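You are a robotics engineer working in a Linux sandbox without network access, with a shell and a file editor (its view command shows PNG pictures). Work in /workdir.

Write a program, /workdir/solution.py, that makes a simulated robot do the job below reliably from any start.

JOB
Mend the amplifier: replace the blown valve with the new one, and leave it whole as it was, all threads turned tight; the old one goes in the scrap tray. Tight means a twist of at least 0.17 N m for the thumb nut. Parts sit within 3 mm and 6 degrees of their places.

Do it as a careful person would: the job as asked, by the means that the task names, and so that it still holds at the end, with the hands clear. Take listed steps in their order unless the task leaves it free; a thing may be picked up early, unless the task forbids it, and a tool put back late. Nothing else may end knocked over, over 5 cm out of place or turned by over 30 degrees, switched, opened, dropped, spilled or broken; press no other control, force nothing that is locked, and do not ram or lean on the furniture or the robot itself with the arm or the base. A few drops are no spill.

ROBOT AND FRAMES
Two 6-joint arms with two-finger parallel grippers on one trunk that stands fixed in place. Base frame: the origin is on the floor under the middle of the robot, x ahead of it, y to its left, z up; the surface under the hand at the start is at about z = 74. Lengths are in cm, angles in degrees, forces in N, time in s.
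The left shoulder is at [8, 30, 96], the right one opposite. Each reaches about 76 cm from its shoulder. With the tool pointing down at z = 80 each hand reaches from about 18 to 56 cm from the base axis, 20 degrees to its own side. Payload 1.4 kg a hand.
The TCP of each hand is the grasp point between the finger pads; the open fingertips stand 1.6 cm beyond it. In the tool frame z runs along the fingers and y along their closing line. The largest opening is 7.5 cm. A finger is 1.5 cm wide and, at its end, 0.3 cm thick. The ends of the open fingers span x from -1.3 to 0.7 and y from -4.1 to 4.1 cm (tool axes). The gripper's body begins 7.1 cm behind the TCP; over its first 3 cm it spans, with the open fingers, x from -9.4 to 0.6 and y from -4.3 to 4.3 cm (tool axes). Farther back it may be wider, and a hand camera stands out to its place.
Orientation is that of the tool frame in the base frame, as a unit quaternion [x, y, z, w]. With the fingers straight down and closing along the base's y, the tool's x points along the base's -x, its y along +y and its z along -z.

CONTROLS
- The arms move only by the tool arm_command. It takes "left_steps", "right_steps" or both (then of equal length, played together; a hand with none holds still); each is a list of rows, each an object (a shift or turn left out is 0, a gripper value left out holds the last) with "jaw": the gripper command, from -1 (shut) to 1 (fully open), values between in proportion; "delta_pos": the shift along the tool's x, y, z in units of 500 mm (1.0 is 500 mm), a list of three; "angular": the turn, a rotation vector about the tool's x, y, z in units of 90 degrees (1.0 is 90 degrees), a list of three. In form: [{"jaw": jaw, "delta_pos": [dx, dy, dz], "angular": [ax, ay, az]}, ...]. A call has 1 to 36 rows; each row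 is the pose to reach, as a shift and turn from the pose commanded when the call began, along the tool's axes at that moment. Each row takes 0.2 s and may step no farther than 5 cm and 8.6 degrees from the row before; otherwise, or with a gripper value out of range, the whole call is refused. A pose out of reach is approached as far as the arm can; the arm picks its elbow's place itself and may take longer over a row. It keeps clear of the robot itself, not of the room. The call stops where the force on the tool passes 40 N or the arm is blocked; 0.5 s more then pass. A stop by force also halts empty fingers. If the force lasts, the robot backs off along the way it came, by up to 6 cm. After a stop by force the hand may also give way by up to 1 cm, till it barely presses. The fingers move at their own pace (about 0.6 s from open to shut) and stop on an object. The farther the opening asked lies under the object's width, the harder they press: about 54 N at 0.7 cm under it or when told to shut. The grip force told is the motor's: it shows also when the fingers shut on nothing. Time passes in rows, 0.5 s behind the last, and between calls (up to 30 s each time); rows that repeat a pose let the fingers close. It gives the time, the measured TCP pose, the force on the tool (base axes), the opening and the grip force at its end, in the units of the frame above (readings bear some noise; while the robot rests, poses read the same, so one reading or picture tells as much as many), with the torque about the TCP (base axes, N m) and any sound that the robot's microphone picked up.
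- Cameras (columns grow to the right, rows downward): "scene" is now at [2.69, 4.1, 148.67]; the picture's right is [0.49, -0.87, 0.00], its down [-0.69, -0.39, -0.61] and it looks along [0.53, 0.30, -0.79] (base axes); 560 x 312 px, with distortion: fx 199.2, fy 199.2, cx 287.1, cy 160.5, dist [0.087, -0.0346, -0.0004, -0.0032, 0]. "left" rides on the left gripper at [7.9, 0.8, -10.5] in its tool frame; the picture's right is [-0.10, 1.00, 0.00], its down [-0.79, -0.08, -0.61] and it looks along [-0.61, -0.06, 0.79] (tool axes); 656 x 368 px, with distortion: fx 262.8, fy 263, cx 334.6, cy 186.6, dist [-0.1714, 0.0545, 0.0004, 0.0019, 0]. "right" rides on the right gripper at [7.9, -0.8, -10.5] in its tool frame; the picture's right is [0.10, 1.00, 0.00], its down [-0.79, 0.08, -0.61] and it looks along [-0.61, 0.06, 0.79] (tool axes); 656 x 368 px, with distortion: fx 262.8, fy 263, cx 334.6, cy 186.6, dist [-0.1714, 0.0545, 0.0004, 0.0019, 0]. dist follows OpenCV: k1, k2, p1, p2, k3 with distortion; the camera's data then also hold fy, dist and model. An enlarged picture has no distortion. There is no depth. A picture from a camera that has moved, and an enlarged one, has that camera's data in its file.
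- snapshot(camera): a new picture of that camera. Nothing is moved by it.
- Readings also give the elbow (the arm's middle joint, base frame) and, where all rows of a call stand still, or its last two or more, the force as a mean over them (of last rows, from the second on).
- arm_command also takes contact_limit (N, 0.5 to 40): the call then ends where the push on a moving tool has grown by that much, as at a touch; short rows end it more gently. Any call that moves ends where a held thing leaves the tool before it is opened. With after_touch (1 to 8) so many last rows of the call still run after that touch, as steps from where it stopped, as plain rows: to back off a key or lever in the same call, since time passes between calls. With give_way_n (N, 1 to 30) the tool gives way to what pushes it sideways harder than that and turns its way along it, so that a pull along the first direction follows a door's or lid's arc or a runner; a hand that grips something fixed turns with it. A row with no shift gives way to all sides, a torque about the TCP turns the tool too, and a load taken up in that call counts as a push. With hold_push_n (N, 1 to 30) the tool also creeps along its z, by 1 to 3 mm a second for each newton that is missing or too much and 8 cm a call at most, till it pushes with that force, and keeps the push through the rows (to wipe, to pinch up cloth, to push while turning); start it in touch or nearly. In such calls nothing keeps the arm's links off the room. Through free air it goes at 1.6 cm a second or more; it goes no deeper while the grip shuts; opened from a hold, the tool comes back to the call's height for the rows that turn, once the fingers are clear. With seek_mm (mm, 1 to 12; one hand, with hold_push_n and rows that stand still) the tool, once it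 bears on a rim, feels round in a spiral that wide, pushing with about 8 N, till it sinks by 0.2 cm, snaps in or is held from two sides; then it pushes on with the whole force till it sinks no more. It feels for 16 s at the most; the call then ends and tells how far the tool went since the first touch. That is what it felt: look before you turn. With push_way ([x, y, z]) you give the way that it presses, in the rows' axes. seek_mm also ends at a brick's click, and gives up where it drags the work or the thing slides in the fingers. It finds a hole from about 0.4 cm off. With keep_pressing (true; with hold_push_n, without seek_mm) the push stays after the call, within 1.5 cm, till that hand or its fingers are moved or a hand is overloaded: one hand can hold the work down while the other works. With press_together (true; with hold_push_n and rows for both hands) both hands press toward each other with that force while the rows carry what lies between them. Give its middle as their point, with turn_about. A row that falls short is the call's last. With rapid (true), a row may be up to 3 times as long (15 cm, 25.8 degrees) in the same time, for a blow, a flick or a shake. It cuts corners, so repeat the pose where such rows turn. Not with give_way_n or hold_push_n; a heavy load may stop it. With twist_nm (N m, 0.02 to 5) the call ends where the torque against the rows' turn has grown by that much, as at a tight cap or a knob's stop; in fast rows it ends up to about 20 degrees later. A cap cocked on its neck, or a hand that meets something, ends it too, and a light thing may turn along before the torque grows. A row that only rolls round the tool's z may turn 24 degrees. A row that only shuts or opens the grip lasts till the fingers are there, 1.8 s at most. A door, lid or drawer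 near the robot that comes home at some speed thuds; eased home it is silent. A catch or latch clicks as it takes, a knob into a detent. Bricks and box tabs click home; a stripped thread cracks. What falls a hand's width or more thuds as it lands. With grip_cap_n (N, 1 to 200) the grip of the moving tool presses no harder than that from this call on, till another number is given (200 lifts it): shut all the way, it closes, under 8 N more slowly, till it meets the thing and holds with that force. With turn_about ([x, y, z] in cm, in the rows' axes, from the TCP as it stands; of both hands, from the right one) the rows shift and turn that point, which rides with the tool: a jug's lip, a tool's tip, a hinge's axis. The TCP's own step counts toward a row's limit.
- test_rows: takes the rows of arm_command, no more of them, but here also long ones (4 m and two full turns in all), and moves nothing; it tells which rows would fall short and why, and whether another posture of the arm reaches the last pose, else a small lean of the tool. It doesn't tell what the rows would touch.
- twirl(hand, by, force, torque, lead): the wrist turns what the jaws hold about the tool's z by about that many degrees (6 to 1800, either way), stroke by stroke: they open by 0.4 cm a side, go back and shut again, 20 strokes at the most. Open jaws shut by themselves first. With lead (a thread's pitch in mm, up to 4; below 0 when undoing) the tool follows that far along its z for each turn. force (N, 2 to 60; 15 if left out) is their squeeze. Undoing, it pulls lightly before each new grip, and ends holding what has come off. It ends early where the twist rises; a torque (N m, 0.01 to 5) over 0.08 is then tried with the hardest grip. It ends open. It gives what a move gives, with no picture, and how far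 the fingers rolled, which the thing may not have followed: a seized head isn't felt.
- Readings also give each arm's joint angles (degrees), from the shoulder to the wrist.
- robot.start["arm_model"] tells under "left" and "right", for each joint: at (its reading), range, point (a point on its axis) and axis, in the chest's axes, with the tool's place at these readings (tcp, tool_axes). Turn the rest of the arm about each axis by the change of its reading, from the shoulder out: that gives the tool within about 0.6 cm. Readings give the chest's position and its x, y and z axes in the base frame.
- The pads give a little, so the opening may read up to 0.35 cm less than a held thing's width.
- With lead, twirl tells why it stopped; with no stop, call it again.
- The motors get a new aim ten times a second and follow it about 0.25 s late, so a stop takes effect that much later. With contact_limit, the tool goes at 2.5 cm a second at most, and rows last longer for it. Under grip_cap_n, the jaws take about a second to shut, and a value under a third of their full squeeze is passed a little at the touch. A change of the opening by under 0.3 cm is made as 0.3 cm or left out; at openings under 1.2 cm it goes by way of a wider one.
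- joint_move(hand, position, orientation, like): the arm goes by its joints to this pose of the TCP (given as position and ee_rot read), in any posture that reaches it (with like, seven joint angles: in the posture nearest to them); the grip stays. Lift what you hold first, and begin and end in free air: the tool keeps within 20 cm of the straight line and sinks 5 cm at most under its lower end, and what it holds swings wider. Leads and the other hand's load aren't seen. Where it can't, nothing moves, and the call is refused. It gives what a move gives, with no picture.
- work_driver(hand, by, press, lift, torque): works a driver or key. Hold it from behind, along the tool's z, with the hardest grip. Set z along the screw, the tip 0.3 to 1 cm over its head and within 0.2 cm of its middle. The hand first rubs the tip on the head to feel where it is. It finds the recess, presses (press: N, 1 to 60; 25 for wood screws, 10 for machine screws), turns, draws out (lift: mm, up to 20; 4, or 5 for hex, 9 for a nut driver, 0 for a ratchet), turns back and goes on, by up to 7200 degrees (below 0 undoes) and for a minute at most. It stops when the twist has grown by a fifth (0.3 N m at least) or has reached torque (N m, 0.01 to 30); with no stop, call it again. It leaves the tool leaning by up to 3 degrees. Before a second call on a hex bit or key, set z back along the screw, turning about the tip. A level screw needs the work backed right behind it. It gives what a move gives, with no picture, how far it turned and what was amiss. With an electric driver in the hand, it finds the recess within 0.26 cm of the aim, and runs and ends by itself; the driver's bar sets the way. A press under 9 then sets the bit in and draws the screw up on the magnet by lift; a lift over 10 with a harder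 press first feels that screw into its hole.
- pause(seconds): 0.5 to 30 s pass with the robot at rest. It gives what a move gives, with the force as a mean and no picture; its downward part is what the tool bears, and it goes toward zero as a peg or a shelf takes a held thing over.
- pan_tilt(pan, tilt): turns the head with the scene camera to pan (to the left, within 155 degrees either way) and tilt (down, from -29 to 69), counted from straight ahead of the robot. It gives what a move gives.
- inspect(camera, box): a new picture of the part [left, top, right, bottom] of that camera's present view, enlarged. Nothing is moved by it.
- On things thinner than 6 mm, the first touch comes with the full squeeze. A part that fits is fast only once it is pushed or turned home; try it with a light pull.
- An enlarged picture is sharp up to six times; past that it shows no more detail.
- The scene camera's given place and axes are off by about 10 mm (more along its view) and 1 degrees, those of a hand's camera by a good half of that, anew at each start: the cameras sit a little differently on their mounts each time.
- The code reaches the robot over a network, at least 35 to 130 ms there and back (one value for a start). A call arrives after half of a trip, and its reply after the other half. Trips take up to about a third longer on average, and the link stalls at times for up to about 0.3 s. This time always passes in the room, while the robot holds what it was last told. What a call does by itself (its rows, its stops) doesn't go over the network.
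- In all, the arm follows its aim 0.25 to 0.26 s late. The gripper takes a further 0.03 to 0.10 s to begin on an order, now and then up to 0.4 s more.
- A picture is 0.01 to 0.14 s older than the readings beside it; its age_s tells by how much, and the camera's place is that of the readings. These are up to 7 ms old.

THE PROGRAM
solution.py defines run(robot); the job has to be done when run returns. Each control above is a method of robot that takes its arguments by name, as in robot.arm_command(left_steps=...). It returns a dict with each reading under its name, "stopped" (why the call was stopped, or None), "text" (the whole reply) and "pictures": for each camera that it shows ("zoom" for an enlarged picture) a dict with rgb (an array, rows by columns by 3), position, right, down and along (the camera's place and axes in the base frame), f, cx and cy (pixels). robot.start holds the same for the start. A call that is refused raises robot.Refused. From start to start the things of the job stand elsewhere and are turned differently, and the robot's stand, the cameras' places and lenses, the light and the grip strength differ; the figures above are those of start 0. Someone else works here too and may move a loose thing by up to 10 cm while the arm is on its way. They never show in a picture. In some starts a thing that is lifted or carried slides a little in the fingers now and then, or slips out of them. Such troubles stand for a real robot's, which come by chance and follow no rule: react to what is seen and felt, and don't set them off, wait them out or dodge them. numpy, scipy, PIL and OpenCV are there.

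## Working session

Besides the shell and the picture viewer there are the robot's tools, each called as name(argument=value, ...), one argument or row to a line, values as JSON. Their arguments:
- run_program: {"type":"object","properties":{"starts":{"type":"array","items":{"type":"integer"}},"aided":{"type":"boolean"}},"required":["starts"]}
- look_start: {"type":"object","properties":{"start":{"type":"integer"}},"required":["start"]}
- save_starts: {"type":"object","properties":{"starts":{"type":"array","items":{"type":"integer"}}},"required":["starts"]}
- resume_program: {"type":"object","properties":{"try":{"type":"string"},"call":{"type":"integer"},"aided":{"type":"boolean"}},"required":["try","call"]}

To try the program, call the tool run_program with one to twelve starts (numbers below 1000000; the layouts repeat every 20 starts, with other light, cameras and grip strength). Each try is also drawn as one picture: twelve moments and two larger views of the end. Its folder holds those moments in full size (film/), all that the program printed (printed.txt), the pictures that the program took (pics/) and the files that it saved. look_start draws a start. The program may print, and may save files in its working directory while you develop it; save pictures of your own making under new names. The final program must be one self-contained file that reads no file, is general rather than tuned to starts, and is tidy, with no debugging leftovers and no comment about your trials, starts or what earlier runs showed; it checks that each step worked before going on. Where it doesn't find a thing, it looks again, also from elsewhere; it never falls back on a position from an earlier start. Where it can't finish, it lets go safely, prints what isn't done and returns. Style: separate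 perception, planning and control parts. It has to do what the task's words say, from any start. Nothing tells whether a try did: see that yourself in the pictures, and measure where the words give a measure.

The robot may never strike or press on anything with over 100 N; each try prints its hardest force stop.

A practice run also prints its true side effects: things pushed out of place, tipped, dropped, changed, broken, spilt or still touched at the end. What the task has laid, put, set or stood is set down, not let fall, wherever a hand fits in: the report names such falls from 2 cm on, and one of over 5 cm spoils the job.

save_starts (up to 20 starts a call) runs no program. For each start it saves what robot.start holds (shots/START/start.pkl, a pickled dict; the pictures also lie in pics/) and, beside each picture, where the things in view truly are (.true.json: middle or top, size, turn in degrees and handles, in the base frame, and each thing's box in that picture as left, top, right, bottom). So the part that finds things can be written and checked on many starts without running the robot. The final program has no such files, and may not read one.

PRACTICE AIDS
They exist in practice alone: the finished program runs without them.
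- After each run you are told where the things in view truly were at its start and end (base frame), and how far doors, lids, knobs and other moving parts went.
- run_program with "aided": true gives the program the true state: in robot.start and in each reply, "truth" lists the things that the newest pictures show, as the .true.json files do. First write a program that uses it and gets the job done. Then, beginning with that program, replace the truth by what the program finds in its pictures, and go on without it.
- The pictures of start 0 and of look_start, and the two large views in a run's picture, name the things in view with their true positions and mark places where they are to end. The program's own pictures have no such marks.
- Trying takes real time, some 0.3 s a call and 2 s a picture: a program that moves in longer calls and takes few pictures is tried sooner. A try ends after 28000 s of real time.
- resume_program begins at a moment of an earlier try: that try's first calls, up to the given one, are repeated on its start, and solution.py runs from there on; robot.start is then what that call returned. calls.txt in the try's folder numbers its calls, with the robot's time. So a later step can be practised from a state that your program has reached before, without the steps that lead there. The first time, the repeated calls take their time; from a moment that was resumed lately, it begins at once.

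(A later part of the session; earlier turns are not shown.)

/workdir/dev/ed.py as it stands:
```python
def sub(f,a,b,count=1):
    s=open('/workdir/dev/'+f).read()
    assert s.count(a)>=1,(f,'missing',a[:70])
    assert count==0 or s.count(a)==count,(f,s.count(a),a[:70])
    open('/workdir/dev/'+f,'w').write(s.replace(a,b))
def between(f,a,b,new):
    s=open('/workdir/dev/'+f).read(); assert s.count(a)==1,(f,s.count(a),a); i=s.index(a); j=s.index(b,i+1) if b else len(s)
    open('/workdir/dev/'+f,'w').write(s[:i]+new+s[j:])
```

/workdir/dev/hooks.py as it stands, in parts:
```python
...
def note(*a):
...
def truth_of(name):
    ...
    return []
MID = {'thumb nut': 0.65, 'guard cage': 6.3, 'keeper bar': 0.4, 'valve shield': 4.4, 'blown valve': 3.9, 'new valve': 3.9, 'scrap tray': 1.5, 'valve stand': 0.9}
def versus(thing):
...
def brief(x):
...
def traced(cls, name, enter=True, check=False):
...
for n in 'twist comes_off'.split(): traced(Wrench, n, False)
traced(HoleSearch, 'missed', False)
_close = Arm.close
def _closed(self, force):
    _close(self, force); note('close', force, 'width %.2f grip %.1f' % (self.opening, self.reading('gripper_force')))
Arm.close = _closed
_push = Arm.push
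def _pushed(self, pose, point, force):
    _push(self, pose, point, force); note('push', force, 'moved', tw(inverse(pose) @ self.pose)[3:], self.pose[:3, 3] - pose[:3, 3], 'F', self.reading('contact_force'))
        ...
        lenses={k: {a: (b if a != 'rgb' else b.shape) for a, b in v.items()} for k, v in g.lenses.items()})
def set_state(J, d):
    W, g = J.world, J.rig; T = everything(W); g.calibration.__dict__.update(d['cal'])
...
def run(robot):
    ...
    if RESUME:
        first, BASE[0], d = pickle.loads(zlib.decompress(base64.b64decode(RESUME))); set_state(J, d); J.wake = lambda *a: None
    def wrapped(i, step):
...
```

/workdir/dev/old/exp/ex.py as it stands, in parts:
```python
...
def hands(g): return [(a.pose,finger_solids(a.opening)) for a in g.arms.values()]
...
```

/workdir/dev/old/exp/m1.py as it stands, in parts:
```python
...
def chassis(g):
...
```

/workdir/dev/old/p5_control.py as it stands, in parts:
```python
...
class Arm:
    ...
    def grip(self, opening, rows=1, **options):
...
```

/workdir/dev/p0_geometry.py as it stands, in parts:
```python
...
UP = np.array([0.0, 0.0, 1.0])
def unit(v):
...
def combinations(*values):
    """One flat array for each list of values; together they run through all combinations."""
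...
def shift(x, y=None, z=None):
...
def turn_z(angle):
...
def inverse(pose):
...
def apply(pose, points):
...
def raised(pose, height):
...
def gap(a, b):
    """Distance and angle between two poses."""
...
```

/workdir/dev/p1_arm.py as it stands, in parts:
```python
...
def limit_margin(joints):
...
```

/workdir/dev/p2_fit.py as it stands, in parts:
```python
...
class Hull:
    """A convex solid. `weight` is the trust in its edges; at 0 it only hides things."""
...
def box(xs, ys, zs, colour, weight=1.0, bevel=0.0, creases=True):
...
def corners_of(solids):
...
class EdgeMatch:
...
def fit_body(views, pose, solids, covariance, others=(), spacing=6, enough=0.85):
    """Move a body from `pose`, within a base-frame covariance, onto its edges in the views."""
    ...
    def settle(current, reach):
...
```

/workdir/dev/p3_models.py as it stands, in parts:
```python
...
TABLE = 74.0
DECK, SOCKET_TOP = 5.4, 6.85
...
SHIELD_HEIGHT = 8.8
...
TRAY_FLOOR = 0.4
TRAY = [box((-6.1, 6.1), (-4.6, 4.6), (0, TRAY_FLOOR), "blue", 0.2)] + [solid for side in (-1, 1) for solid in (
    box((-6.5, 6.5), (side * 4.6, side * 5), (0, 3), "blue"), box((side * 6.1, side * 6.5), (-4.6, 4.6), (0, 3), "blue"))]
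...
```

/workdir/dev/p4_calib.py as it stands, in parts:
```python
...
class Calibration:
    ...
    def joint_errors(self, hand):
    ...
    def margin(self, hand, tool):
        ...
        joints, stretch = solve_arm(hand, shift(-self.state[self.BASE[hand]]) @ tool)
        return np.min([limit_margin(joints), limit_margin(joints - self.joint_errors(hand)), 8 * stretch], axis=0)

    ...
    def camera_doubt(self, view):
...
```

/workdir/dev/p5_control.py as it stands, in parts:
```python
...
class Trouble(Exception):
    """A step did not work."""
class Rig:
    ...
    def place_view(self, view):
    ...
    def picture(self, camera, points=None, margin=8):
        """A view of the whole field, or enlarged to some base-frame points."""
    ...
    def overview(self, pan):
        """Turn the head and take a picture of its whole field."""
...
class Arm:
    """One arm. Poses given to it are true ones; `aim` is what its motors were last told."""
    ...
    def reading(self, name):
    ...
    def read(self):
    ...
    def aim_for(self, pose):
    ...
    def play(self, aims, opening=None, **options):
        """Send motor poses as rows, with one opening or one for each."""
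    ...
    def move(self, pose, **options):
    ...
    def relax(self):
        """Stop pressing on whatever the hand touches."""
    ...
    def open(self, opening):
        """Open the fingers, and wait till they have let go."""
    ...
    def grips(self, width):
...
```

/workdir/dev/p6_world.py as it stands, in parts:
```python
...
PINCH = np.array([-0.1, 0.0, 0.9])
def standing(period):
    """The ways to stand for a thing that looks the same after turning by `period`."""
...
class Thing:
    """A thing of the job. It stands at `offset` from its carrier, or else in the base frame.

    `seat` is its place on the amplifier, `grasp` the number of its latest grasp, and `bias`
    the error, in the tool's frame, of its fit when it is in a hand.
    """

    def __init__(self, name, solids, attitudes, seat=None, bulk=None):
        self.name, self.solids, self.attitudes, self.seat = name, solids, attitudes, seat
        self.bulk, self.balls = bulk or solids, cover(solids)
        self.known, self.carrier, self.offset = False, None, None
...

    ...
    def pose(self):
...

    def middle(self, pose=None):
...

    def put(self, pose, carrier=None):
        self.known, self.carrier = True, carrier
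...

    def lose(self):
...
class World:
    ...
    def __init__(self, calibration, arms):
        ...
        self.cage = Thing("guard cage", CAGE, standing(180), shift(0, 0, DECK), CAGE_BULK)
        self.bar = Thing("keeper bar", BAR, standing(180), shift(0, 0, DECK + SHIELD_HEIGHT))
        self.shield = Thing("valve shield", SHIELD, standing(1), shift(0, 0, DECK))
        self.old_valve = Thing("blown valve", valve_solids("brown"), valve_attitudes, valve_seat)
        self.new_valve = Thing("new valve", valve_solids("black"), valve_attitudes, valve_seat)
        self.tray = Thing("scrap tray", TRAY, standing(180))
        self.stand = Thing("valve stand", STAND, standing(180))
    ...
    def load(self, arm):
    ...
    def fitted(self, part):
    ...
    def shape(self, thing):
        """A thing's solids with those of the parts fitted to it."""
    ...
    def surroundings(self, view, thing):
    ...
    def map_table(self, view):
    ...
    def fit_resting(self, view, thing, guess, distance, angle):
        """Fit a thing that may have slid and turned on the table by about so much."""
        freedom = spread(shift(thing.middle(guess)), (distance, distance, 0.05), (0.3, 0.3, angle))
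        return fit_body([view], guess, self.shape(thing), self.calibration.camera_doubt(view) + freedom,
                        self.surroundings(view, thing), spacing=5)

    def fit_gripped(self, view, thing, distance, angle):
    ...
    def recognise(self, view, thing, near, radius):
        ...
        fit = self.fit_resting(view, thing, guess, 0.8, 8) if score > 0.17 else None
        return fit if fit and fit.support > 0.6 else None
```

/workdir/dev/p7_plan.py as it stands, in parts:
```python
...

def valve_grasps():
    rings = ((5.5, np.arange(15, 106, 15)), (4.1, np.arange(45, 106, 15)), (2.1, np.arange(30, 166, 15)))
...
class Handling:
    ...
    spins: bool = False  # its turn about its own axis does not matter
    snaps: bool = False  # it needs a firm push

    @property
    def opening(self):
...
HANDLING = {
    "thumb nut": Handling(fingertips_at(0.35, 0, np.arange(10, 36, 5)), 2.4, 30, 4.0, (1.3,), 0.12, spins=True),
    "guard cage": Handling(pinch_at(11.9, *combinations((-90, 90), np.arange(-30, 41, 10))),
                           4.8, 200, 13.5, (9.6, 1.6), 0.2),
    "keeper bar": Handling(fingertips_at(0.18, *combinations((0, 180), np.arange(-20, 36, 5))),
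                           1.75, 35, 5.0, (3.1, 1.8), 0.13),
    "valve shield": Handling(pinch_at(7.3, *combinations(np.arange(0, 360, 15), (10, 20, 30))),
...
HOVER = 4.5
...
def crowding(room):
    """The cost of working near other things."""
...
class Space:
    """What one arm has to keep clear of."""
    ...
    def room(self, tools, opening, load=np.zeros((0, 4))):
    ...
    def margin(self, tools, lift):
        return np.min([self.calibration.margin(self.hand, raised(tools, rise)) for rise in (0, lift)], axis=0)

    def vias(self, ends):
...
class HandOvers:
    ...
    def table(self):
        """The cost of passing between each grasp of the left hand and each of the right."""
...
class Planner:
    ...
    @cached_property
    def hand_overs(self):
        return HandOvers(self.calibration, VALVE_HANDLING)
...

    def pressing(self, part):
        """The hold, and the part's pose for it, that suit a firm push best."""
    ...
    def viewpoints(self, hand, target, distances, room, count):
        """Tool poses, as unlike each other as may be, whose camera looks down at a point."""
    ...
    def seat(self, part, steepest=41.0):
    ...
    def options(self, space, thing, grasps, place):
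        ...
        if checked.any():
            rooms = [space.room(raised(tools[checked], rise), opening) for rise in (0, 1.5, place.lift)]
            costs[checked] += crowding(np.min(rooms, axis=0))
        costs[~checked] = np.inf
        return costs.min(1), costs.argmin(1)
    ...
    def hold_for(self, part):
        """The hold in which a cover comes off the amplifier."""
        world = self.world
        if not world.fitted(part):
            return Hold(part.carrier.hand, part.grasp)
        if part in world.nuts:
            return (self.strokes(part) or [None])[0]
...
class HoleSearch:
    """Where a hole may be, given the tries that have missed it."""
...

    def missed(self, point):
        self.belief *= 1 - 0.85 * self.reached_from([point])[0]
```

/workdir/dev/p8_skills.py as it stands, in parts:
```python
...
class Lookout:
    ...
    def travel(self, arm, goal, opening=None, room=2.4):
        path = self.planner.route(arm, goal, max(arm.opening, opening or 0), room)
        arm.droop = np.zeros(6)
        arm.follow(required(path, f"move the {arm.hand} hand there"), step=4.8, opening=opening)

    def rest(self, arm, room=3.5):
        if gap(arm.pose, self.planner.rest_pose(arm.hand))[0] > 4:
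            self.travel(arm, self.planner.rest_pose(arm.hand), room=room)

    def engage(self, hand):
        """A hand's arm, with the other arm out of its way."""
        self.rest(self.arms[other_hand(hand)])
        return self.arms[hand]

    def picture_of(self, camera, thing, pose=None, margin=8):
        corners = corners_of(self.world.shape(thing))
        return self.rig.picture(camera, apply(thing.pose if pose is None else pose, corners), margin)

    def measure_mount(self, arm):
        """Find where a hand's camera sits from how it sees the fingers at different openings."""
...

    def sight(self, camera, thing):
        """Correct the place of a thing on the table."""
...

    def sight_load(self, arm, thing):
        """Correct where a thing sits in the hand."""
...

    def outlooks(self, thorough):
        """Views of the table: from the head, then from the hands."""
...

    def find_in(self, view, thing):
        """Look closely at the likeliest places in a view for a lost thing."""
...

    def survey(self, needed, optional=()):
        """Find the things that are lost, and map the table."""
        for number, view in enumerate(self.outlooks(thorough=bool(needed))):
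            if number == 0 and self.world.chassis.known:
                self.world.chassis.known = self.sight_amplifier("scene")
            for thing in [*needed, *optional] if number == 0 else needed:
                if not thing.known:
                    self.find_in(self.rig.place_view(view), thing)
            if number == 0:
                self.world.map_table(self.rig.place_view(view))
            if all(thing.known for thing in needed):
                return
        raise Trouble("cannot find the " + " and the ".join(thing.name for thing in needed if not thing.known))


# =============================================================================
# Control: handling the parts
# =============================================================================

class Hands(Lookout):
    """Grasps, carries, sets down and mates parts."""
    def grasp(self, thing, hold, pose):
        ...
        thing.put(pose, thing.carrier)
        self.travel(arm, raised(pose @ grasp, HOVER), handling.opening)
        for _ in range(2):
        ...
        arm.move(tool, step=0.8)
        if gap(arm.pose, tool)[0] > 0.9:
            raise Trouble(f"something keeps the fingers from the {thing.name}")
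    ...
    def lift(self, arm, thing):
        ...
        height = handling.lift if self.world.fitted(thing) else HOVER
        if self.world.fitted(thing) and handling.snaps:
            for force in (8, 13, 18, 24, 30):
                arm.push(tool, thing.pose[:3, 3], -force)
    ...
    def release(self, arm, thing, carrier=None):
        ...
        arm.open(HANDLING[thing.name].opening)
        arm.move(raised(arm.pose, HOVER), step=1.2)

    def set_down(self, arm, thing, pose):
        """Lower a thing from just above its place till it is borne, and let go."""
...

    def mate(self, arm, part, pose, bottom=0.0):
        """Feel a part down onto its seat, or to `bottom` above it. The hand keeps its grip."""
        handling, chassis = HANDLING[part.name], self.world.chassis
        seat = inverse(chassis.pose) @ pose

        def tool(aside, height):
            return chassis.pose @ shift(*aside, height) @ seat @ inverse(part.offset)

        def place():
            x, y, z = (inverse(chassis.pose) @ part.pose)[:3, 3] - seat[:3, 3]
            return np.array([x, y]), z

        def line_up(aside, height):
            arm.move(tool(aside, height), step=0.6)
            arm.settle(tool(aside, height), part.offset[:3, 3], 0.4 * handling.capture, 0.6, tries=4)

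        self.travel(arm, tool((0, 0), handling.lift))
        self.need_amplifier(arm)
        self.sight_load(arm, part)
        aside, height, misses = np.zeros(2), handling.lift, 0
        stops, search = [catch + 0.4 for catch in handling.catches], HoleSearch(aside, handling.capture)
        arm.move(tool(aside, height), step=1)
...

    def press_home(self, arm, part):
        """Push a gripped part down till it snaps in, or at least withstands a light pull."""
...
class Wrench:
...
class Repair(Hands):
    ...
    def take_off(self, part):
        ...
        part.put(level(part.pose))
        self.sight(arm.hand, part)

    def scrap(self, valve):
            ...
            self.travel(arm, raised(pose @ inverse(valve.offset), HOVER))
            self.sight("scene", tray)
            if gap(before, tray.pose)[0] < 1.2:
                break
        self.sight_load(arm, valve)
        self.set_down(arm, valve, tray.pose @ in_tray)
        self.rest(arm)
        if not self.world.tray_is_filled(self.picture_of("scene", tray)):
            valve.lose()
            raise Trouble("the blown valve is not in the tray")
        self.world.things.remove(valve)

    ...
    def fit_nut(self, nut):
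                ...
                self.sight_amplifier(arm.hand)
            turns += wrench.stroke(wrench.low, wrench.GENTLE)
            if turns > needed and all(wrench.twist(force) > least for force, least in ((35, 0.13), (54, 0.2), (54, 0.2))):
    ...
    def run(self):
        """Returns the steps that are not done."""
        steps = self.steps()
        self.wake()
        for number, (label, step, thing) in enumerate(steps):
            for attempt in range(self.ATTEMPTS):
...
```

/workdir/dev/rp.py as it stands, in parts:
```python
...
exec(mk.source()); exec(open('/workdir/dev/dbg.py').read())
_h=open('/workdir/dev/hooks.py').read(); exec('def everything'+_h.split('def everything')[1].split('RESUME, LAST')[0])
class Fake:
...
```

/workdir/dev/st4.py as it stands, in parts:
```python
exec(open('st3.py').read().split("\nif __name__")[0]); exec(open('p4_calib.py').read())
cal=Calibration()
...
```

```bash
cd /workdir/dev && cat > t.py <<'EOF'
exec(open('ed.py').read())
between('p3_models.py','TRAY = [box','STAND = ','''TRAY = [Hull([(sx * (6.47 - inset - dx), sy * (4.97 - inset - dy), z) for inset, z in ((0, 3), (0.22, 0))
              for dx, dy in ((0, 0.5), (0.5, 0)) for sx in (-1, 1) for sy in (-1, 1)], "blue", creases=False)]
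TRAY_BULK = [box((-6.1, 6.1), (-4.6, 4.6), (0, TRAY_FLOOR), "blue")] + [solid for side in (-1, 1) for solid in (
    box((-6.5, 6.5), (side * 4.6, side * 5), (0, 3), "blue"), box((side * 6.1, side * 6.5), (-4.6, 4.6), (0, 3), "blue"))]
''')
sub('p4_calib.py','limit_margin(joints - self.joint_errors(hand)), 8 * stretch]','limit_margin(joints - self.joint_errors(hand)), 5 * stretch - 1]')
# world
sub('p6_world.py','''    the error, in the tool's frame, of its fit when it is in a hand.
    """

    def __init__(self, name, solids, attitudes, seat=None, bulk=None):
        self.name, self.solids, self.attitudes, self.seat = name, solids, attitudes, seat
''','''    the error, in the tool's frame, of its fit when it is in a hand. A fit with more support
    than `sure` leaves no doubt.
    """

    def __init__(self, name, solids, attitudes, seat=None, bulk=None, sure=0.62):
        self.name, self.solids, self.attitudes, self.seat, self.sure = name, solids, attitudes, seat, sure
''')
sub('p6_world.py','shift(0, 0, DECK + SHIELD_HEIGHT))','shift(0, 0, DECK + SHIELD_HEIGHT), sure=0.7)')
sub('p6_world.py','valve_attitudes, valve_seat)','valve_attitudes, valve_seat, sure=0.73)',2)
sub('p6_world.py','Thing("scrap tray", TRAY, standing(180))','Thing("scrap tray", TRAY, standing(180), bulk=TRAY_BULK)')
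sub('p6_world.py','''        return fit_body([view], guess, self.shape(thing), self.calibration.camera_doubt(view) + freedom,
                        self.surroundings(view, thing), spacing=5)
''','''        fit = fit_body([view], guess, self.shape(thing), self.calibration.camera_doubt(view) + freedom,
                       self.surroundings(view, thing), spacing=5)
        if thing is not self.chassis:
            # The distance told by its size is about as doubtful as the height of the table.
            ray, sunk = thing.middle(fit.pose) - view.pose[:3, 3], TABLE - thing.bottom(fit.pose)
            fit.pose = shift(0.4 * sunk * ray[2] * ray / (ray @ ray)) @ fit.pose
        return fit
''')
sub('p6_world.py','''    def put(self, pose, carrier=None):''','''    def bottom(self, pose):
        return apply(pose, corners_of(self.solids))[:, 2].min()

    def put(self, pose, carrier=None):''')
sub('p6_world.py','fit if fit and fit.support > 0.6 else None','fit if fit and fit.support > thing.sure else None')
# planner
sub('p7_plan.py','''def valve_grasps():''','''def backed_off(tool, distance):
    """The tool drawn back as steeply as it can be without its fingers sweeping sideways."""
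    closing = tool[..., :3, 1]
    return shift(distance * unit(UP - closing[..., 2:] * closing)) @ tool


def valve_grasps():''')
sub('p7_plan.py','''    snaps: bool = False  # it needs a firm push
''','''    snaps: bool = False  # it needs a firm push
    slides: float = 0.0  # below this height it may be slid about to find its way
''')
sub('p7_plan.py','(9.6, 1.6), 0.2),','(9.6, 1.6), 0.2, slides=3.0),')
sub('p7_plan.py','(3.1, 1.8), 0.13),','(3.1, 1.8), 0.13, slides=4.0),')
sub('p7_plan.py','''        return np.min([self.calibration.margin(self.hand, raised(tools, rise)) for rise in (0, lift)], axis=0)
''','''        passed = (tools, raised(tools, lift), backed_off(tools, min(lift, HOVER)))
        return np.min([self.calibration.margin(self.hand, poses) for poses in passed], axis=0)
''')
sub('p7_plan.py','''            rooms = [space.room(raised(tools[checked], rise), opening) for rise in (0, 1.5, place.lift)]
            costs[checked] += crowding(np.min(rooms, axis=0))
''','''            passed = [backed_off(tools[checked], back) for back in (0, 1.5, HOVER)] + [raised(tools[checked], place.lift)]
            costs[checked] += crowding(np.min([space.room(poses, opening) for poses in passed], axis=0))
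''')
sub('p7_plan.py','''    def pressing(self, part):''','''    def opening(self, hand, thing, tool):
        """How far to open a hand for a grasp: wider than needed where there is room."""
        space, needed = Space(self.world, hand, [thing]), HANDLING[thing.name].opening
        tools = np.array([backed_off(tool, back) for back in (0, 1.5, 3)])
        return next((needed + more for more in (1.0, 0.5) if space.room(tools, needed + more).min() > 0.8), needed)

    def pressing(self, part):''')
sub('p7_plan.py','''    def missed(self, point):
        self.belief *= 1 - 0.85 * self.reached_from([point])[0]''','''    def missed(self, aimed, touched):
        self.belief *= (1 - [[0.4], [0.8]] * self.reached_from([aimed, touched])).prod(0)''')
# skills
between('p8_skills.py','    def sight(self, camera, thing):','    def sight_load','''    def sight(self, thing, *cameras):
        """Correct the place of a thing on the table, or look for it if someone has moved it."""
        likely = None
        for camera in cameras:
            fit = self.world.fit_resting(self.picture_of(camera, thing, margin=25), thing, thing.pose, 0.6, 4)
            if fit.amount > 25 and fit.support > thing.sure:
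                thing.put(fit.pose)
                return
            if fit.amount > 25 and fit.support > 0.52 and np.linalg.norm(thing.middle(fit.pose) - thing.middle()) < 1.2:
                likely = fit
        thing.lose()
        self.find_in(self.rig.picture(cameras[0]), thing)
        if likely and not thing.known:
            thing.put(likely.pose)
        if not thing.known:
            raise Trouble(f"the {thing.name} is not where it was")

''')
between('p8_skills.py','    def outlooks(self','    def find_in','''    def outlooks(self):
        """Views of the table: from the head, then from the hands."""
        yield self.rig.overview(0.0)
        for arm in self.arms.values():
            self.rest(arm)
        for pan in (25.0, -25.0):
            yield self.rig.overview(pan)
        for y, x in zip(*combinations((0, 25, -25), (40, 65))) if self.world.chassis.known else ():
            arm = self.arms["left" if y > 0 else "right"]
            if self.world.load(arm) is None:
                for tool in self.planner.viewpoints(arm.hand, np.array([x, y, TABLE]), (38, 45), 5, 1):
                    self.travel(self.engage(arm.hand), tool, Arm.OPEN, room=4)
                    yield self.rig.picture(arm.hand)

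''')
between('p8_skills.py','    def survey(self','\n\n# ====','''    def survey(self, needed, optional=()):
        """Find the things that are lost, and map the table."""
        for number, view in enumerate(self.outlooks()):
            if number == 0 and self.world.chassis.known:
                self.world.chassis.known = self.sight_amplifier("scene")
            for thing in [*needed, *optional] if number == 0 else needed:
                if not thing.known:
                    self.find_in(self.rig.place_view(view), thing)
            if number == 0:
                self.world.map_table(self.rig.place_view(view))
            if all(thing.known for thing in needed):
                break
        else:
            raise Trouble("cannot find the " + " and the ".join(thing.name for thing in needed if not thing.known))
        if number:
            for arm in self.arms.values():
                self.rest(arm)
            self.world.map_table(self.rig.overview(0.0))
''')
between('p8_skills.py','        self.travel(arm, raised(pose @ grasp, HOVER), handling.opening)','        if gap(arm.pose, tool)[0] > 0.9:','''        self.travel(arm, backed_off(pose @ grasp, HOVER), self.planner.opening(arm.hand, thing, pose @ grasp))
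        for _ in range(2):
            before = thing.pose @ grasp
            if fitted:
                self.need_amplifier(arm)
            else:
                self.sight(thing, arm.hand)
            tool = thing.pose @ grasp
            if (np.array(gap(pose @ grasp, tool)) > (1.6, 7)).any() or self.calibration.margin(arm.hand, tool) < 1.5:
                return False
            if gap(before, tool)[0] < 0.5:
                break
            arm.move(backed_off(tool, HOVER - 1), step=1)
        arm.move(backed_off(tool, 2.5), step=1.2)
        arm.settle(backed_off(tool, 2.5), PINCH, 0.2, 1.5, tries=2)
        arm.move(tool, step=0.8)
''')
between('p8_skills.py','        if self.world.fitted(thing) and handling.snaps:\n            for force','    def hand_over','''        arm.droop = np.zeros(6)
        if self.world.fitted(thing) and handling.snaps:
            for rise in (1.2, 2.0, 2.8, 3.6):
                arm.move(raised(tool, rise), step=0.4, rest=1)
                if arm.pose[2, 3] > tool[2, 3] + 0.4 + 0.3 * rise:
                    break
            else:
                arm.relax()
                raise Trouble(f"the {thing.name} does not come out")
        self.take_over(arm, thing, arm.pose @ inverse(tool) @ thing.pose)
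        arm.move(raised(tool, max(2.0, arm.pose[2, 3] - tool[2, 3])), step=0.6)
        arm.move(raised(tool, height), step=1.2)
        arm.settle(raised(tool, height), PINCH, 0.8, 5, tries=1)
        if not arm.grips(handling.width) or arm.pose[2, 3] < tool[2, 3] + height - 1.5:
            raise Trouble(f"the {thing.name} did not come along")

''')
sub('p8_skills.py','''        arm.move(raised(arm.pose, HOVER), step=1.2)

    def set_down''','''        arm.move(backed_off(arm.pose, HOVER), step=1.2)

    def set_down''')
between('p8_skills.py','    def mate(self','    def press_home','''    def mate(self, arm, part, pose, bottom=0.0):
        """Feel a part down onto its seat, or to `bottom` above it. The hand keeps its grip."""
        handling, fitting = HANDLING[part.name], Fitting(arm, self.world.chassis, part, pose)
        self.travel(arm, fitting.tool(handling.lift))
        self.need_amplifier(arm)
        self.sight_load(arm, part)
        arm.move(fitting.tool(handling.lift), step=1)
        for catch, following in zip((None, *handling.catches), (*handling.catches, None)):
            if following is None:
                fitting.lower(bottom - 0.6, (bottom + catch) / 2)
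                break
            fitting.lower(following + 0.4, following + 1.0)
            if not fitting.guided and (catch is None or catch - following > 5):
                self.sight_amplifier(arm.hand)
            fitting.line_up(following + 0.4)
        if handling.slides:
            fitting.wiggle(bottom - 0.6, 0.3)
        arm.relax()
        part.put(self.world.chassis.pose @ shift(0, 0, bottom) @ fitting.seat, self.world.chassis)

''')
sub('p8_skills.py','''class Hands(Lookout):''','''class Fitting:
    """A gripped part on its way down to its seat. `aside` and heights count from that seat."""

    def __init__(self, arm, chassis, part, pose):
        self.arm, self.chassis, self.part, self.handling = arm, chassis, part, HANDLING[part.name]
        self.seat = inverse(chassis.pose) @ pose
        self.aside, self.guided = np.zeros(2), False

    def tool(self, height, offset=(0, 0), spin=0.0):
        return (self.chassis.pose @ shift(*(self.aside + offset), height) @ self.seat @ turn_z(spin)
                @ inverse(self.part.offset))

    def place(self):
        x, y, height = (inverse(self.chassis.pose) @ self.part.pose)[:3, 3] - self.seat[:3, 3]
        return np.array([x, y]), height

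    def line_up(self, height):
        self.arm.move(self.tool(height), step=0.6)
        self.arm.settle(self.tool(height), self.part.offset[:3, 3], 0.4 * self.handling.capture, 0.6, tries=4)

    def wiggle(self, height, size):
        """Slide the part to and fro across its place while it bears down lightly."""
        angles = np.radians(144 * np.arange(10))
        tools = [self.tool(height, size * np.array([np.cos(a), np.sin(a)]), 3 * size * (n % 3 - 1))
                 for n, a in enumerate(angles)] + [self.tool(height)]
        self.arm.play([self.arm.aim_for(tool) for tool in tools for _ in range(2)])

    def lower(self, goal, enough):
        """Go down in short steps toward a height, till the part is below `enough`."""
        search, misses, height = HoleSearch(self.aside, self.handling.capture), 0, self.place()[1]
        while True:
            aim = max(height - 1.4, goal)
            self.arm.move(self.tool(aim), step=0.35 if misses or aim < 1.5 else 0.7, rest=1)
            at, reached = self.place()
            if reached > aim + 0.6 and enough < reached < self.handling.slides and misses % 2 == 0:
                self.wiggle(reached - 0.7, min(0.7, 0.3 + 0.1 * misses))
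                (at, sunk), self.guided = self.place(), True
                if sunk < reached - 0.35:
                    self.aside, height = at, sunk
                    continue
            if reached < enough and aim == goal:
                break
            if reached <= aim + 0.6:
                height = aim
                continue
            misses += 1
            if misses > 14:
                raise Trouble(f"the {self.part.name} does not go on")
            search.missed(self.aside, at)
            self.aside, height = search.best(), reached + 0.4
            self.line_up(height)
        if misses:
            self.aside, self.guided = at, True


class Hands(Lookout):''')
sub('p8_skills.py','self.sight(arm.hand, part)','self.sight(part, arm.hand)')
sub('p8_skills.py','''            self.sight("scene", tray)
            if gap(before, tray.pose)[0] < 1.2:
                break
        self.sight_load(arm, valve)
''','''            self.sight_load(arm, valve)
            self.sight(tray, arm.hand, "scene")
            if (np.array(gap(before, tray.pose)) < (1.5, 8)).all():
                break
        else:
            raise Trouble("the scrap tray does not stay in its place")
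''')
sub('p8_skills.py','''        world = self.world
        self.survey([world.chassis])
''','''        world = self.world
        self.wake()
        self.survey([world.chassis])
''')
sub('p8_skills.py','''        steps = self.steps()
        self.wake()
''','''        steps = self.steps()
''')
sub('hooks.py',"traced(HoleSearch, 'missed', False)","""traced(HoleSearch, 'missed', False)
def _fitting(name):
    f = getattr(Fitting, name)
    def g(self, *a):
        f(self, *a); note(name, brief(a), '->', np.r_[self.place()[0], self.place()[1]], 'F', self.arm.reading('contact_force'), [(t['centre'], t['tilt']) for t in truth_of(self.part.name) if np.linalg.norm(self.part.middle() - t['centre']) < 4])
    setattr(Fitting, name, g)
for n in ('wiggle', 'lower'): _fitting(n)""")
sub('hooks.py',"'blown valve': 3.9, 'new valve': 3.9","'blown valve': 4.0, 'new valve': 4.0")
sub('hooks.py'," set_state(J, d); J.wake = lambda *a: None"," set_state(J, d)")
EOF
python3 t.py && grep -n "twist_nm\|def stroke" -n p8_skills.py; grep -n "twist" ../runs/00*/printed.txt | head
```

```text
420:    def stroke(self, end, force, pull=0.0):
```

```bash
cd /workdir/dev && cat > t.py <<'EOF'
exec(open('ed.py').read())
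sub('p8_skills.py','if reached < enough and aim == goal:','if reached < enough and aim < goal + 0.6:')
sub('p8_skills.py','turns += wrench.stroke(wrench.low, wrench.GENTLE)','turns += wrench.stroke(wrench.low, wrench.GENTLE, pull=-0.25)')
EOF
python3 t.py && OMP_NUM_THREADS=1 python3 pl1.py && ./mk.py dev patience=5
```

```text
tables 1.4
21 old l(5.5,-15) 16.7 | new NONE | [('l', 10, 230), ('l', 10, 225)] 5 1.2 0.1 1.9
22 old l(5.5,30) 11.0 | new r(4.1,75) 31.9 | [('l', 10, 230), ('l', 10, 225)] 5 1.1 0.1 2.9
23 old r(5.5,30) 7.9 | new r(2.1,120)>l(5.5,15) 22.6 | [('l', 10, 225), ('l', 10, 225)] 5 1.5 0.2 2.5
24 old r(5.5,-15) 9.9 | new r(2.1,-75)>l(5.5,45) 22.0 | [('r', 35, 125), ('r', 10, 225)] 5 1.3 0.1 2.0
25 old r(5.5,-30) 16.6 | new NONE | [('l', 10, 225), ('l', 10, 225)] 5 1.4 0.1 2.5
26 old l(5.5,30) 9.1 | new r(2.1,105)>l(5.5,15) 14.5 | [('l', 10, 225), ('l', 10, 225)] 5 1.9 0.1 2.0
27 old l(5.5,15)>r(2.1,-75) 15.5 | new r(2.1,-60)>l(5.5,45) 27.9 | [('l', 10, 225), ('l', 35, 145)] 5 1.1 0.1 2.6
28 old l(5.5,30) 12.1 | new l(5.5,-45)>r(2.1,-75)>l(5.5,15) 30.3 | [('l', 10, 225), ('l', 10, 225)] 5 1.1 0.1 1.8
29 old l(5.5,-15) 19.7 | new l(5.5,-45) 21.3 | [('l', 10, 225), ('l', 20, 150)] 5 1.8 0.1 2.8
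30 old r(5.5,-30) 7.5 | new r(5.5,-45) 11.0 | [('r', 10, 195), ('r', 10, 225)] 5 0.9 0.1 2.0
31 old l(5.5,-15) 17.9 | new NONE | [('l', 10, 225), ('l', 15, 160)] 5 1.9 0.1 2.6
32 old l(5.5,15)>r(2.1,150) 24.2 | new r(5.5,75) 22.4 | [('l', 10, 225), ('l', 10, 180)] 5 0.8 0.1 2.1
33 old l(5.5,30) 9.6 | new r(2.1,-75)>l(5.5,15) 16.6 | [('l', 10, 225), ('l', 10, 230)] 5 1.5 0.1 2.5
34 old r(5.5,30) 10.1 | new r(5.5,-45) 21.1 | [('l', 10, 225), ('l', 10, 180)] 4 2.0 0.1 1.9
35 old r(5.5,30) 7.8 | new r(2.1,-60) 19.8 | [('r', 20, 135), ('r', 10, 225)] 5 1.0 0.1 2.6
36 old l(5.5,30) 14.0 | new r(2.1,135)>l(5.5,15) 16.7 | [('l', 10, 225), ('l', 10, 225)] 5 1.3 0.1 1.7
37 old l(5.5,-15) 11.7 | new r(2.1,105)>l(5.5,15) 15.0 | [('l', 10, 225), ('l', 15, 165)] 5 1.5 0.1 2.8
38 old l(5.5,-15) 12.4 | new NONE | [('l', 10, 225), ('l', 15, 155)] 5 1.5 0.1 2.1
39 old r(5.5,30) 14.1 | new r(5.5,-45)>l(2.1,150)>r(5.5,30) 35.6 | [('l', 10, 230), ('l', 10, 180)] 4 1.6 0.1 2.0
40 old l(5.5,15)>r(2.1,105) 15.2 | new NONE | [('l', 10, 225), ('l', 10, 210)] 5 1.8 0.1 2.2
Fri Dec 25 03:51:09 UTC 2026
```

run_program(
  starts=[6,3,7,10],
  aided=true,
)

```text
start 6: the program ran to its end; ended at 1000 s after 639 calls; force stops 0; side effects: none; picture: runs/023_start6/film.png
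truly, at the start (base frame, cm): valve amplifier middle [46.1, 17.4, 82.6], turned -100.0 degrees; guard cage middle [42.4, 18.0, 85.7], turned -100.0 degrees; new valve middle [50.1, -14.4, 75.5], turned 80.0 degrees; valve shield middle [42.4, 18.0, 83.8], turned -100.0 degrees; thumb nut middle [43.5, 24.7, 90.6], turned -100.0 degrees; thumb nut middle [41.2, 11.3, 90.6], turned -100.0 degrees; scrap tray top [43.1, -5.1, 74.4], turned 7.0 degrees; transistor middle [44.7, -40.0, 74.7], turned -90.0 degrees; white jack socket middle [50.7, -39.8, 74.7], turned -90.0 degrees; transistor middle [38.7, -46.2, 74.7], turned -90.0 degrees; yellow potentiometer middle [44.7, -46.2, 75.7], turned -90.0 degrees; blue potentiometer middle [50.7, -46.2, 75.7], turned -90.0 degrees; valve stand middle [56.9, -15.2, 74.9], turned -90.0 degrees; pedal battery middle [37.7, -53.2, 74.8], turned -90.0 degrees; circuit board middle [49.2, -53.2, 75.6], turned -90.0 degrees; parts rest middle [49.2, -53.2, 74.6], turned -90.0 degrees
truly, at the end (base frame, cm): valve amplifier middle [46.1, 17.4, 82.6], turned -100.0 degrees; guard cage middle [42.3, 17.9, 85.7], turned -100.0 degrees; new valve middle [42.4, 18.0, 83.5], turned -91.0 degrees; valve shield middle [42.4, 18.0, 83.8], turned -100.0 degrees; thumb nut middle [43.5, 24.7, 90.6], turned -158.0 degrees; thumb nut middle [41.2, 11.3, 90.6], turned -31.0 degrees; blown valve middle [41.8, -5.2, 76.0], turned -57.0 degrees; scrap tray top [43.1, -5.4, 74.4], turned 9.0 degrees; pedal battery middle [37.7, -53.2, 74.8], turned -90.0 degrees; transistor middle [38.7, -46.2, 74.7], turned -90.0 degrees; yellow potentiometer middle [44.7, -46.2, 75.7], turned -90.0 degrees; circuit board middle [49.2, -53.2, 75.6], turned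 -90.0 degrees; transistor middle [44.7, -40.0, 74.7], turned -90.0 degrees; parts rest middle [49.2, -53.2, 74.6], turned -90.0 degrees; pedal base middle [49.2, -64.0, 75.0], turned -90.0 degrees; blue potentiometer middle [50.7, -46.2, 75.7], turned -90.0 degrees
While taking off the thumb nut: the left arm was stopped (stopped in row 6 (left hand): the held thing left the tool; the commanded pose is now the measured one).
tion.py", line 2684, in run
    undone = J.run(); print('undone:', undone, 'time', LOG[-1][2]['time_s'])
                                                       ~~~~~~~~~~^^^^^^^^^^
KeyError: 'time_s'

start 3: the program ran to its end; ended at 627 s after 460 calls; force stops 0; side effects: none; picture: runs/023_start3/film.png
truly, at the start (base frame, cm): valve amplifier middle [41.4, 11.6, 82.6], turned -74.0 degrees; guard cage middle [37.7, 10.6, 85.7], turned -74.0 degrees; new valve middle [64.3, -11.8, 75.5], turned 54.0 degrees; valve shield middle [37.7, 10.6, 83.8], turned -74.0 degrees; thumb nut middle [35.9, 17.1, 90.6], turned -74.0 degrees; thumb nut middle [39.6, 4.0, 90.6], turned -74.0 degrees; scrap tray top [37.7, -15.8, 74.4], turned 90.0 degrees; transistor middle [39.7, -40.0, 74.7], turned -90.0 degrees; white jack socket middle [45.7, -39.8, 74.7], turned -90.0 degrees; scrap tray middle [37.7, -15.8, 75.5], turned -90.0 degrees; black jack socket middle [51.7, -40.2, 74.7], turned -90.0 degrees; yellow potentiometer middle [39.7, -46.2, 75.7], turned -90.0 degrees; blue potentiometer middle [45.7, -46.2, 75.7], turned -90.0 degrees; valve stand middle [51.7, -15.2, 74.9], turned -90.0 degrees; red potentiometer middle [51.7, -46.2, 75.7], turned -90.0 degrees; circuit board middle [44.2, -53.2, 75.6], turned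 -90.0 degrees
truly, at the end (base frame, cm): valve amplifier middle [41.4, 11.6, 82.6], turned -74.0 degrees; guard cage middle [37.8, 10.5, 85.7], turned -75.0 degrees; new valve middle [37.7, 10.6, 83.5], turned 95.0 degrees; valve shield middle [37.7, 10.6, 83.8], turned -74.0 degrees; thumb nut middle [50.7, 37.2, 74.6], turned 74.0 degrees; thumb nut middle [57.3, 18.8, 75.2], turned -175.0 degrees; blown valve middle [37.1, -15.5, 76.0], turned -178.0 degrees; scrap tray top [37.7, -15.8, 74.4], turned 90.0 degrees; pedal battery middle [32.7, -53.2, 74.8], turned -90.0 degrees; yellow potentiometer middle [39.7, -46.2, 75.7], turned -90.0 degrees; circuit board middle [44.2, -53.2, 75.6], turned -90.0 degrees; parts rest middle [44.2, -53.2, 74.6], turned -90.0 degrees; pedal base middle [44.2, -64.0, 75.0], turned -90.0 degrees; blue potentiometer middle [45.7, -46.2, 75.7], turned -90.0 degrees; white jack socket middle [45.7, -39.8, 74.7], turned -90.0 degrees; pedal cover middle [44.2, -74.8, 75.5], turned -90.0 degrees
While taking off the thumb nut: the left arm was stopped (stopped in row 5 (left hand): the held thing left the tool; the commanded pose is now the measured one).
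While tightening a thumb nut: found no way to move the thumb nut.
While tightening a thumb nut: found no way to move the thumb nut.
While tightening a thumb nut: found no way to move the thumb nut.
While tightening a thumb nut: found no way to move the thumb nut.
While tightening a thumb nut: found no way to move the thumb nut.
undone: ['tightening a thumb nut', 'tightening a thumb nut', 'checking the amplifier'] time 627.2

start 7: the program ran to its end; ended at 1232 s after 827 calls; force stops 0; side effects: none; picture: runs/023_start7/film.png
truly, at the start (base frame, cm): valve amplifier middle [52.9, 12.4, 82.6], turned -82.0 degrees; guard cage middle [49.1, 11.9, 85.7], turned -82.0 degrees; new valve middle [61.8, -6.6, 75.6], turned 150.0 degrees; valve shield middle [49.1, 11.9, 83.8], turned -82.0 degrees; thumb nut middle [48.2, 18.7, 90.6], turned -82.0 degrees; thumb nut middle [50.0, 5.2, 90.6], turned -82.0 degrees; scrap tray top [42.2, -19.9, 74.4], turned -72.0 degrees; scrap tray middle [42.2, -19.9, 75.5], turned 108.0 degrees; valve stand middle [56.7, -25.2, 74.9], turned -90.0 degrees; transistor middle [44.7, -50.0, 74.7], turned -90.0 degrees; white jack socket middle [50.7, -49.8, 74.7], turned -90.0 degrees; black jack socket middle [56.7, -50.2, 74.7], turned -90.0 degrees; transistor middle [38.7, -56.2, 74.7], turned -90.0 degrees; yellow potentiometer middle [44.7, -56.2, 75.7], turned -90.0 degrees; blue potentiometer middle [50.7, -56.2, 75.7], turned -90.0 degrees; red potentiometer middle [56.7, -56.2, 75.7], turned -90.0 degrees
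truly, at the end (base frame, cm): valve amplifier middle [52.9, 12.4, 82.6], turned -82.0 degrees; guard cage middle [49.1, 11.8, 85.7], turned -82.0 degrees; new valve middle [49.1, 11.9, 83.5], turned -124.0 degrees; valve shield middle [49.1, 11.9, 83.8], turned -82.0 degrees; thumb nut middle [48.2, 18.7, 90.6], turned 16.0 degrees; thumb nut middle [50.0, 5.2, 90.6], turned 16.0 degrees; blown valve middle [41.2, -20.5, 76.0], turned -158.0 degrees; scrap tray top [42.2, -19.9, 74.4], turned -72.0 degrees; transistor middle [38.7, -56.2, 74.7], turned -90.0 degrees; pedal battery middle [37.7, -63.2, 74.8], turned -90.0 degrees; yellow potentiometer middle [44.7, -56.2, 75.7], turned -90.0 degrees; transistor middle [44.7, -50.0, 74.7], turned -90.0 degrees; circuit board middle [49.2, -63.2, 75.6], turned -90.0 degrees; blue potentiometer middle [50.7, -56.2, 75.7], turned -90.0 degrees; white jack socket middle [50.7, -49.8, 74.7], turned -90.0 degrees; parts rest middle [49.2, -63.2, 74.6], turned -90.0 degrees
While taking off the thumb nut: the fingers lost the thumb nut.
tion.py", line 2684, in run
    undone = J.run(); print('undone:', undone, 'time', LOG[-1][2]['time_s'])
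                                                       ~~~~~~~~~~^^^^^^^^^^
KeyError: 'time_s'

start 10: the program ran to its end; ended at 1298 s after 847 calls; force stops 0; side effects: none; picture: runs/023_start10/film.png
truly, at the start (base frame, cm): valve amplifier middle [47.3, -28.7, 82.6], turned -149.0 degrees; guard cage middle [45.3, -25.4, 85.7], turned -149.0 degrees; new valve middle [56.4, -40.9, 75.5], turned -44.0 degrees; valve shield middle [45.3, -25.4, 83.8], turned -149.0 degrees; thumb nut middle [51.1, -21.9, 90.6], turned -149.0 degrees; thumb nut middle [39.5, -29.0, 90.6], turned -149.0 degrees; scrap tray top [26.1, -48.4, 74.4], turned 45.0 degrees; scrap tray middle [26.1, -48.4, 75.5], turned -135.0 degrees; valve stand middle [36.4, -57.9, 74.9], turned -135.0 degrees
truly, at the end (base frame, cm): valve amplifier middle [47.3, -28.7, 82.6], turned -149.0 degrees; guard cage middle [45.2, -25.4, 85.7], turned -149.0 degrees; valve shield middle [45.3, -25.4, 83.8], turned -149.0 degrees; thumb nut middle [39.3, -46.8, 74.6], turned 158.0 degrees; thumb nut middle [39.5, -28.9, 90.6], turned 167.0 degrees; blown valve middle [26.4, -47.6, 75.9], turned 114.0 degrees; scrap tray top [26.1, -48.4, 74.4], turned 45.0 degrees; scrap tray middle [26.1, -48.4, 75.5], turned -135.0 degrees; valve stand middle [36.4, -57.9, 74.9], turned -135.0 degrees; transistor middle [10.4, -67.0, 74.7], turned -135.0 degrees; white jack socket middle [14.7, -71.1, 74.7], turned -135.0 degrees; black jack socket middle [18.8, -75.6, 74.7], turned -135.0 degrees; yellow potentiometer middle [6.0, -71.3, 75.7], turned -135.0 degrees; blue potentiometer middle [10.3, -75.6, 75.7], turned -135.0 degrees; red potentiometer middle [14.5, -79.8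, 75.7], turned -135.0 degrees; circuit board middle [4.2, -79.5, 75.6], turned -135.0 degrees
While tightening a thumb nut: the thumb nut does not get tight.
While tightening a thumb nut: the right arm was stopped (stopped in row 12 (right hand): the held thing left the tool; the commanded pose is now the measured one).
While tightening a thumb nut: the right arm was stopped (stopped in row 12 (right hand): the held thing left the tool; the commanded pose is now the measured one).
While tightening a thumb nut: the right arm was stopped (stopped in row 11 (right hand): the held thing left the tool; the commanded pose is now the measured one).
While tightening a thumb nut: the right arm was stopped (stopped in row 12 (right hand): the held thing left the tool; the commanded pose is now the measured one).
undone: ['tightening a thumb nut', 'tightening a thumb nut', 'checking the amplifier'] time 1298.4
```

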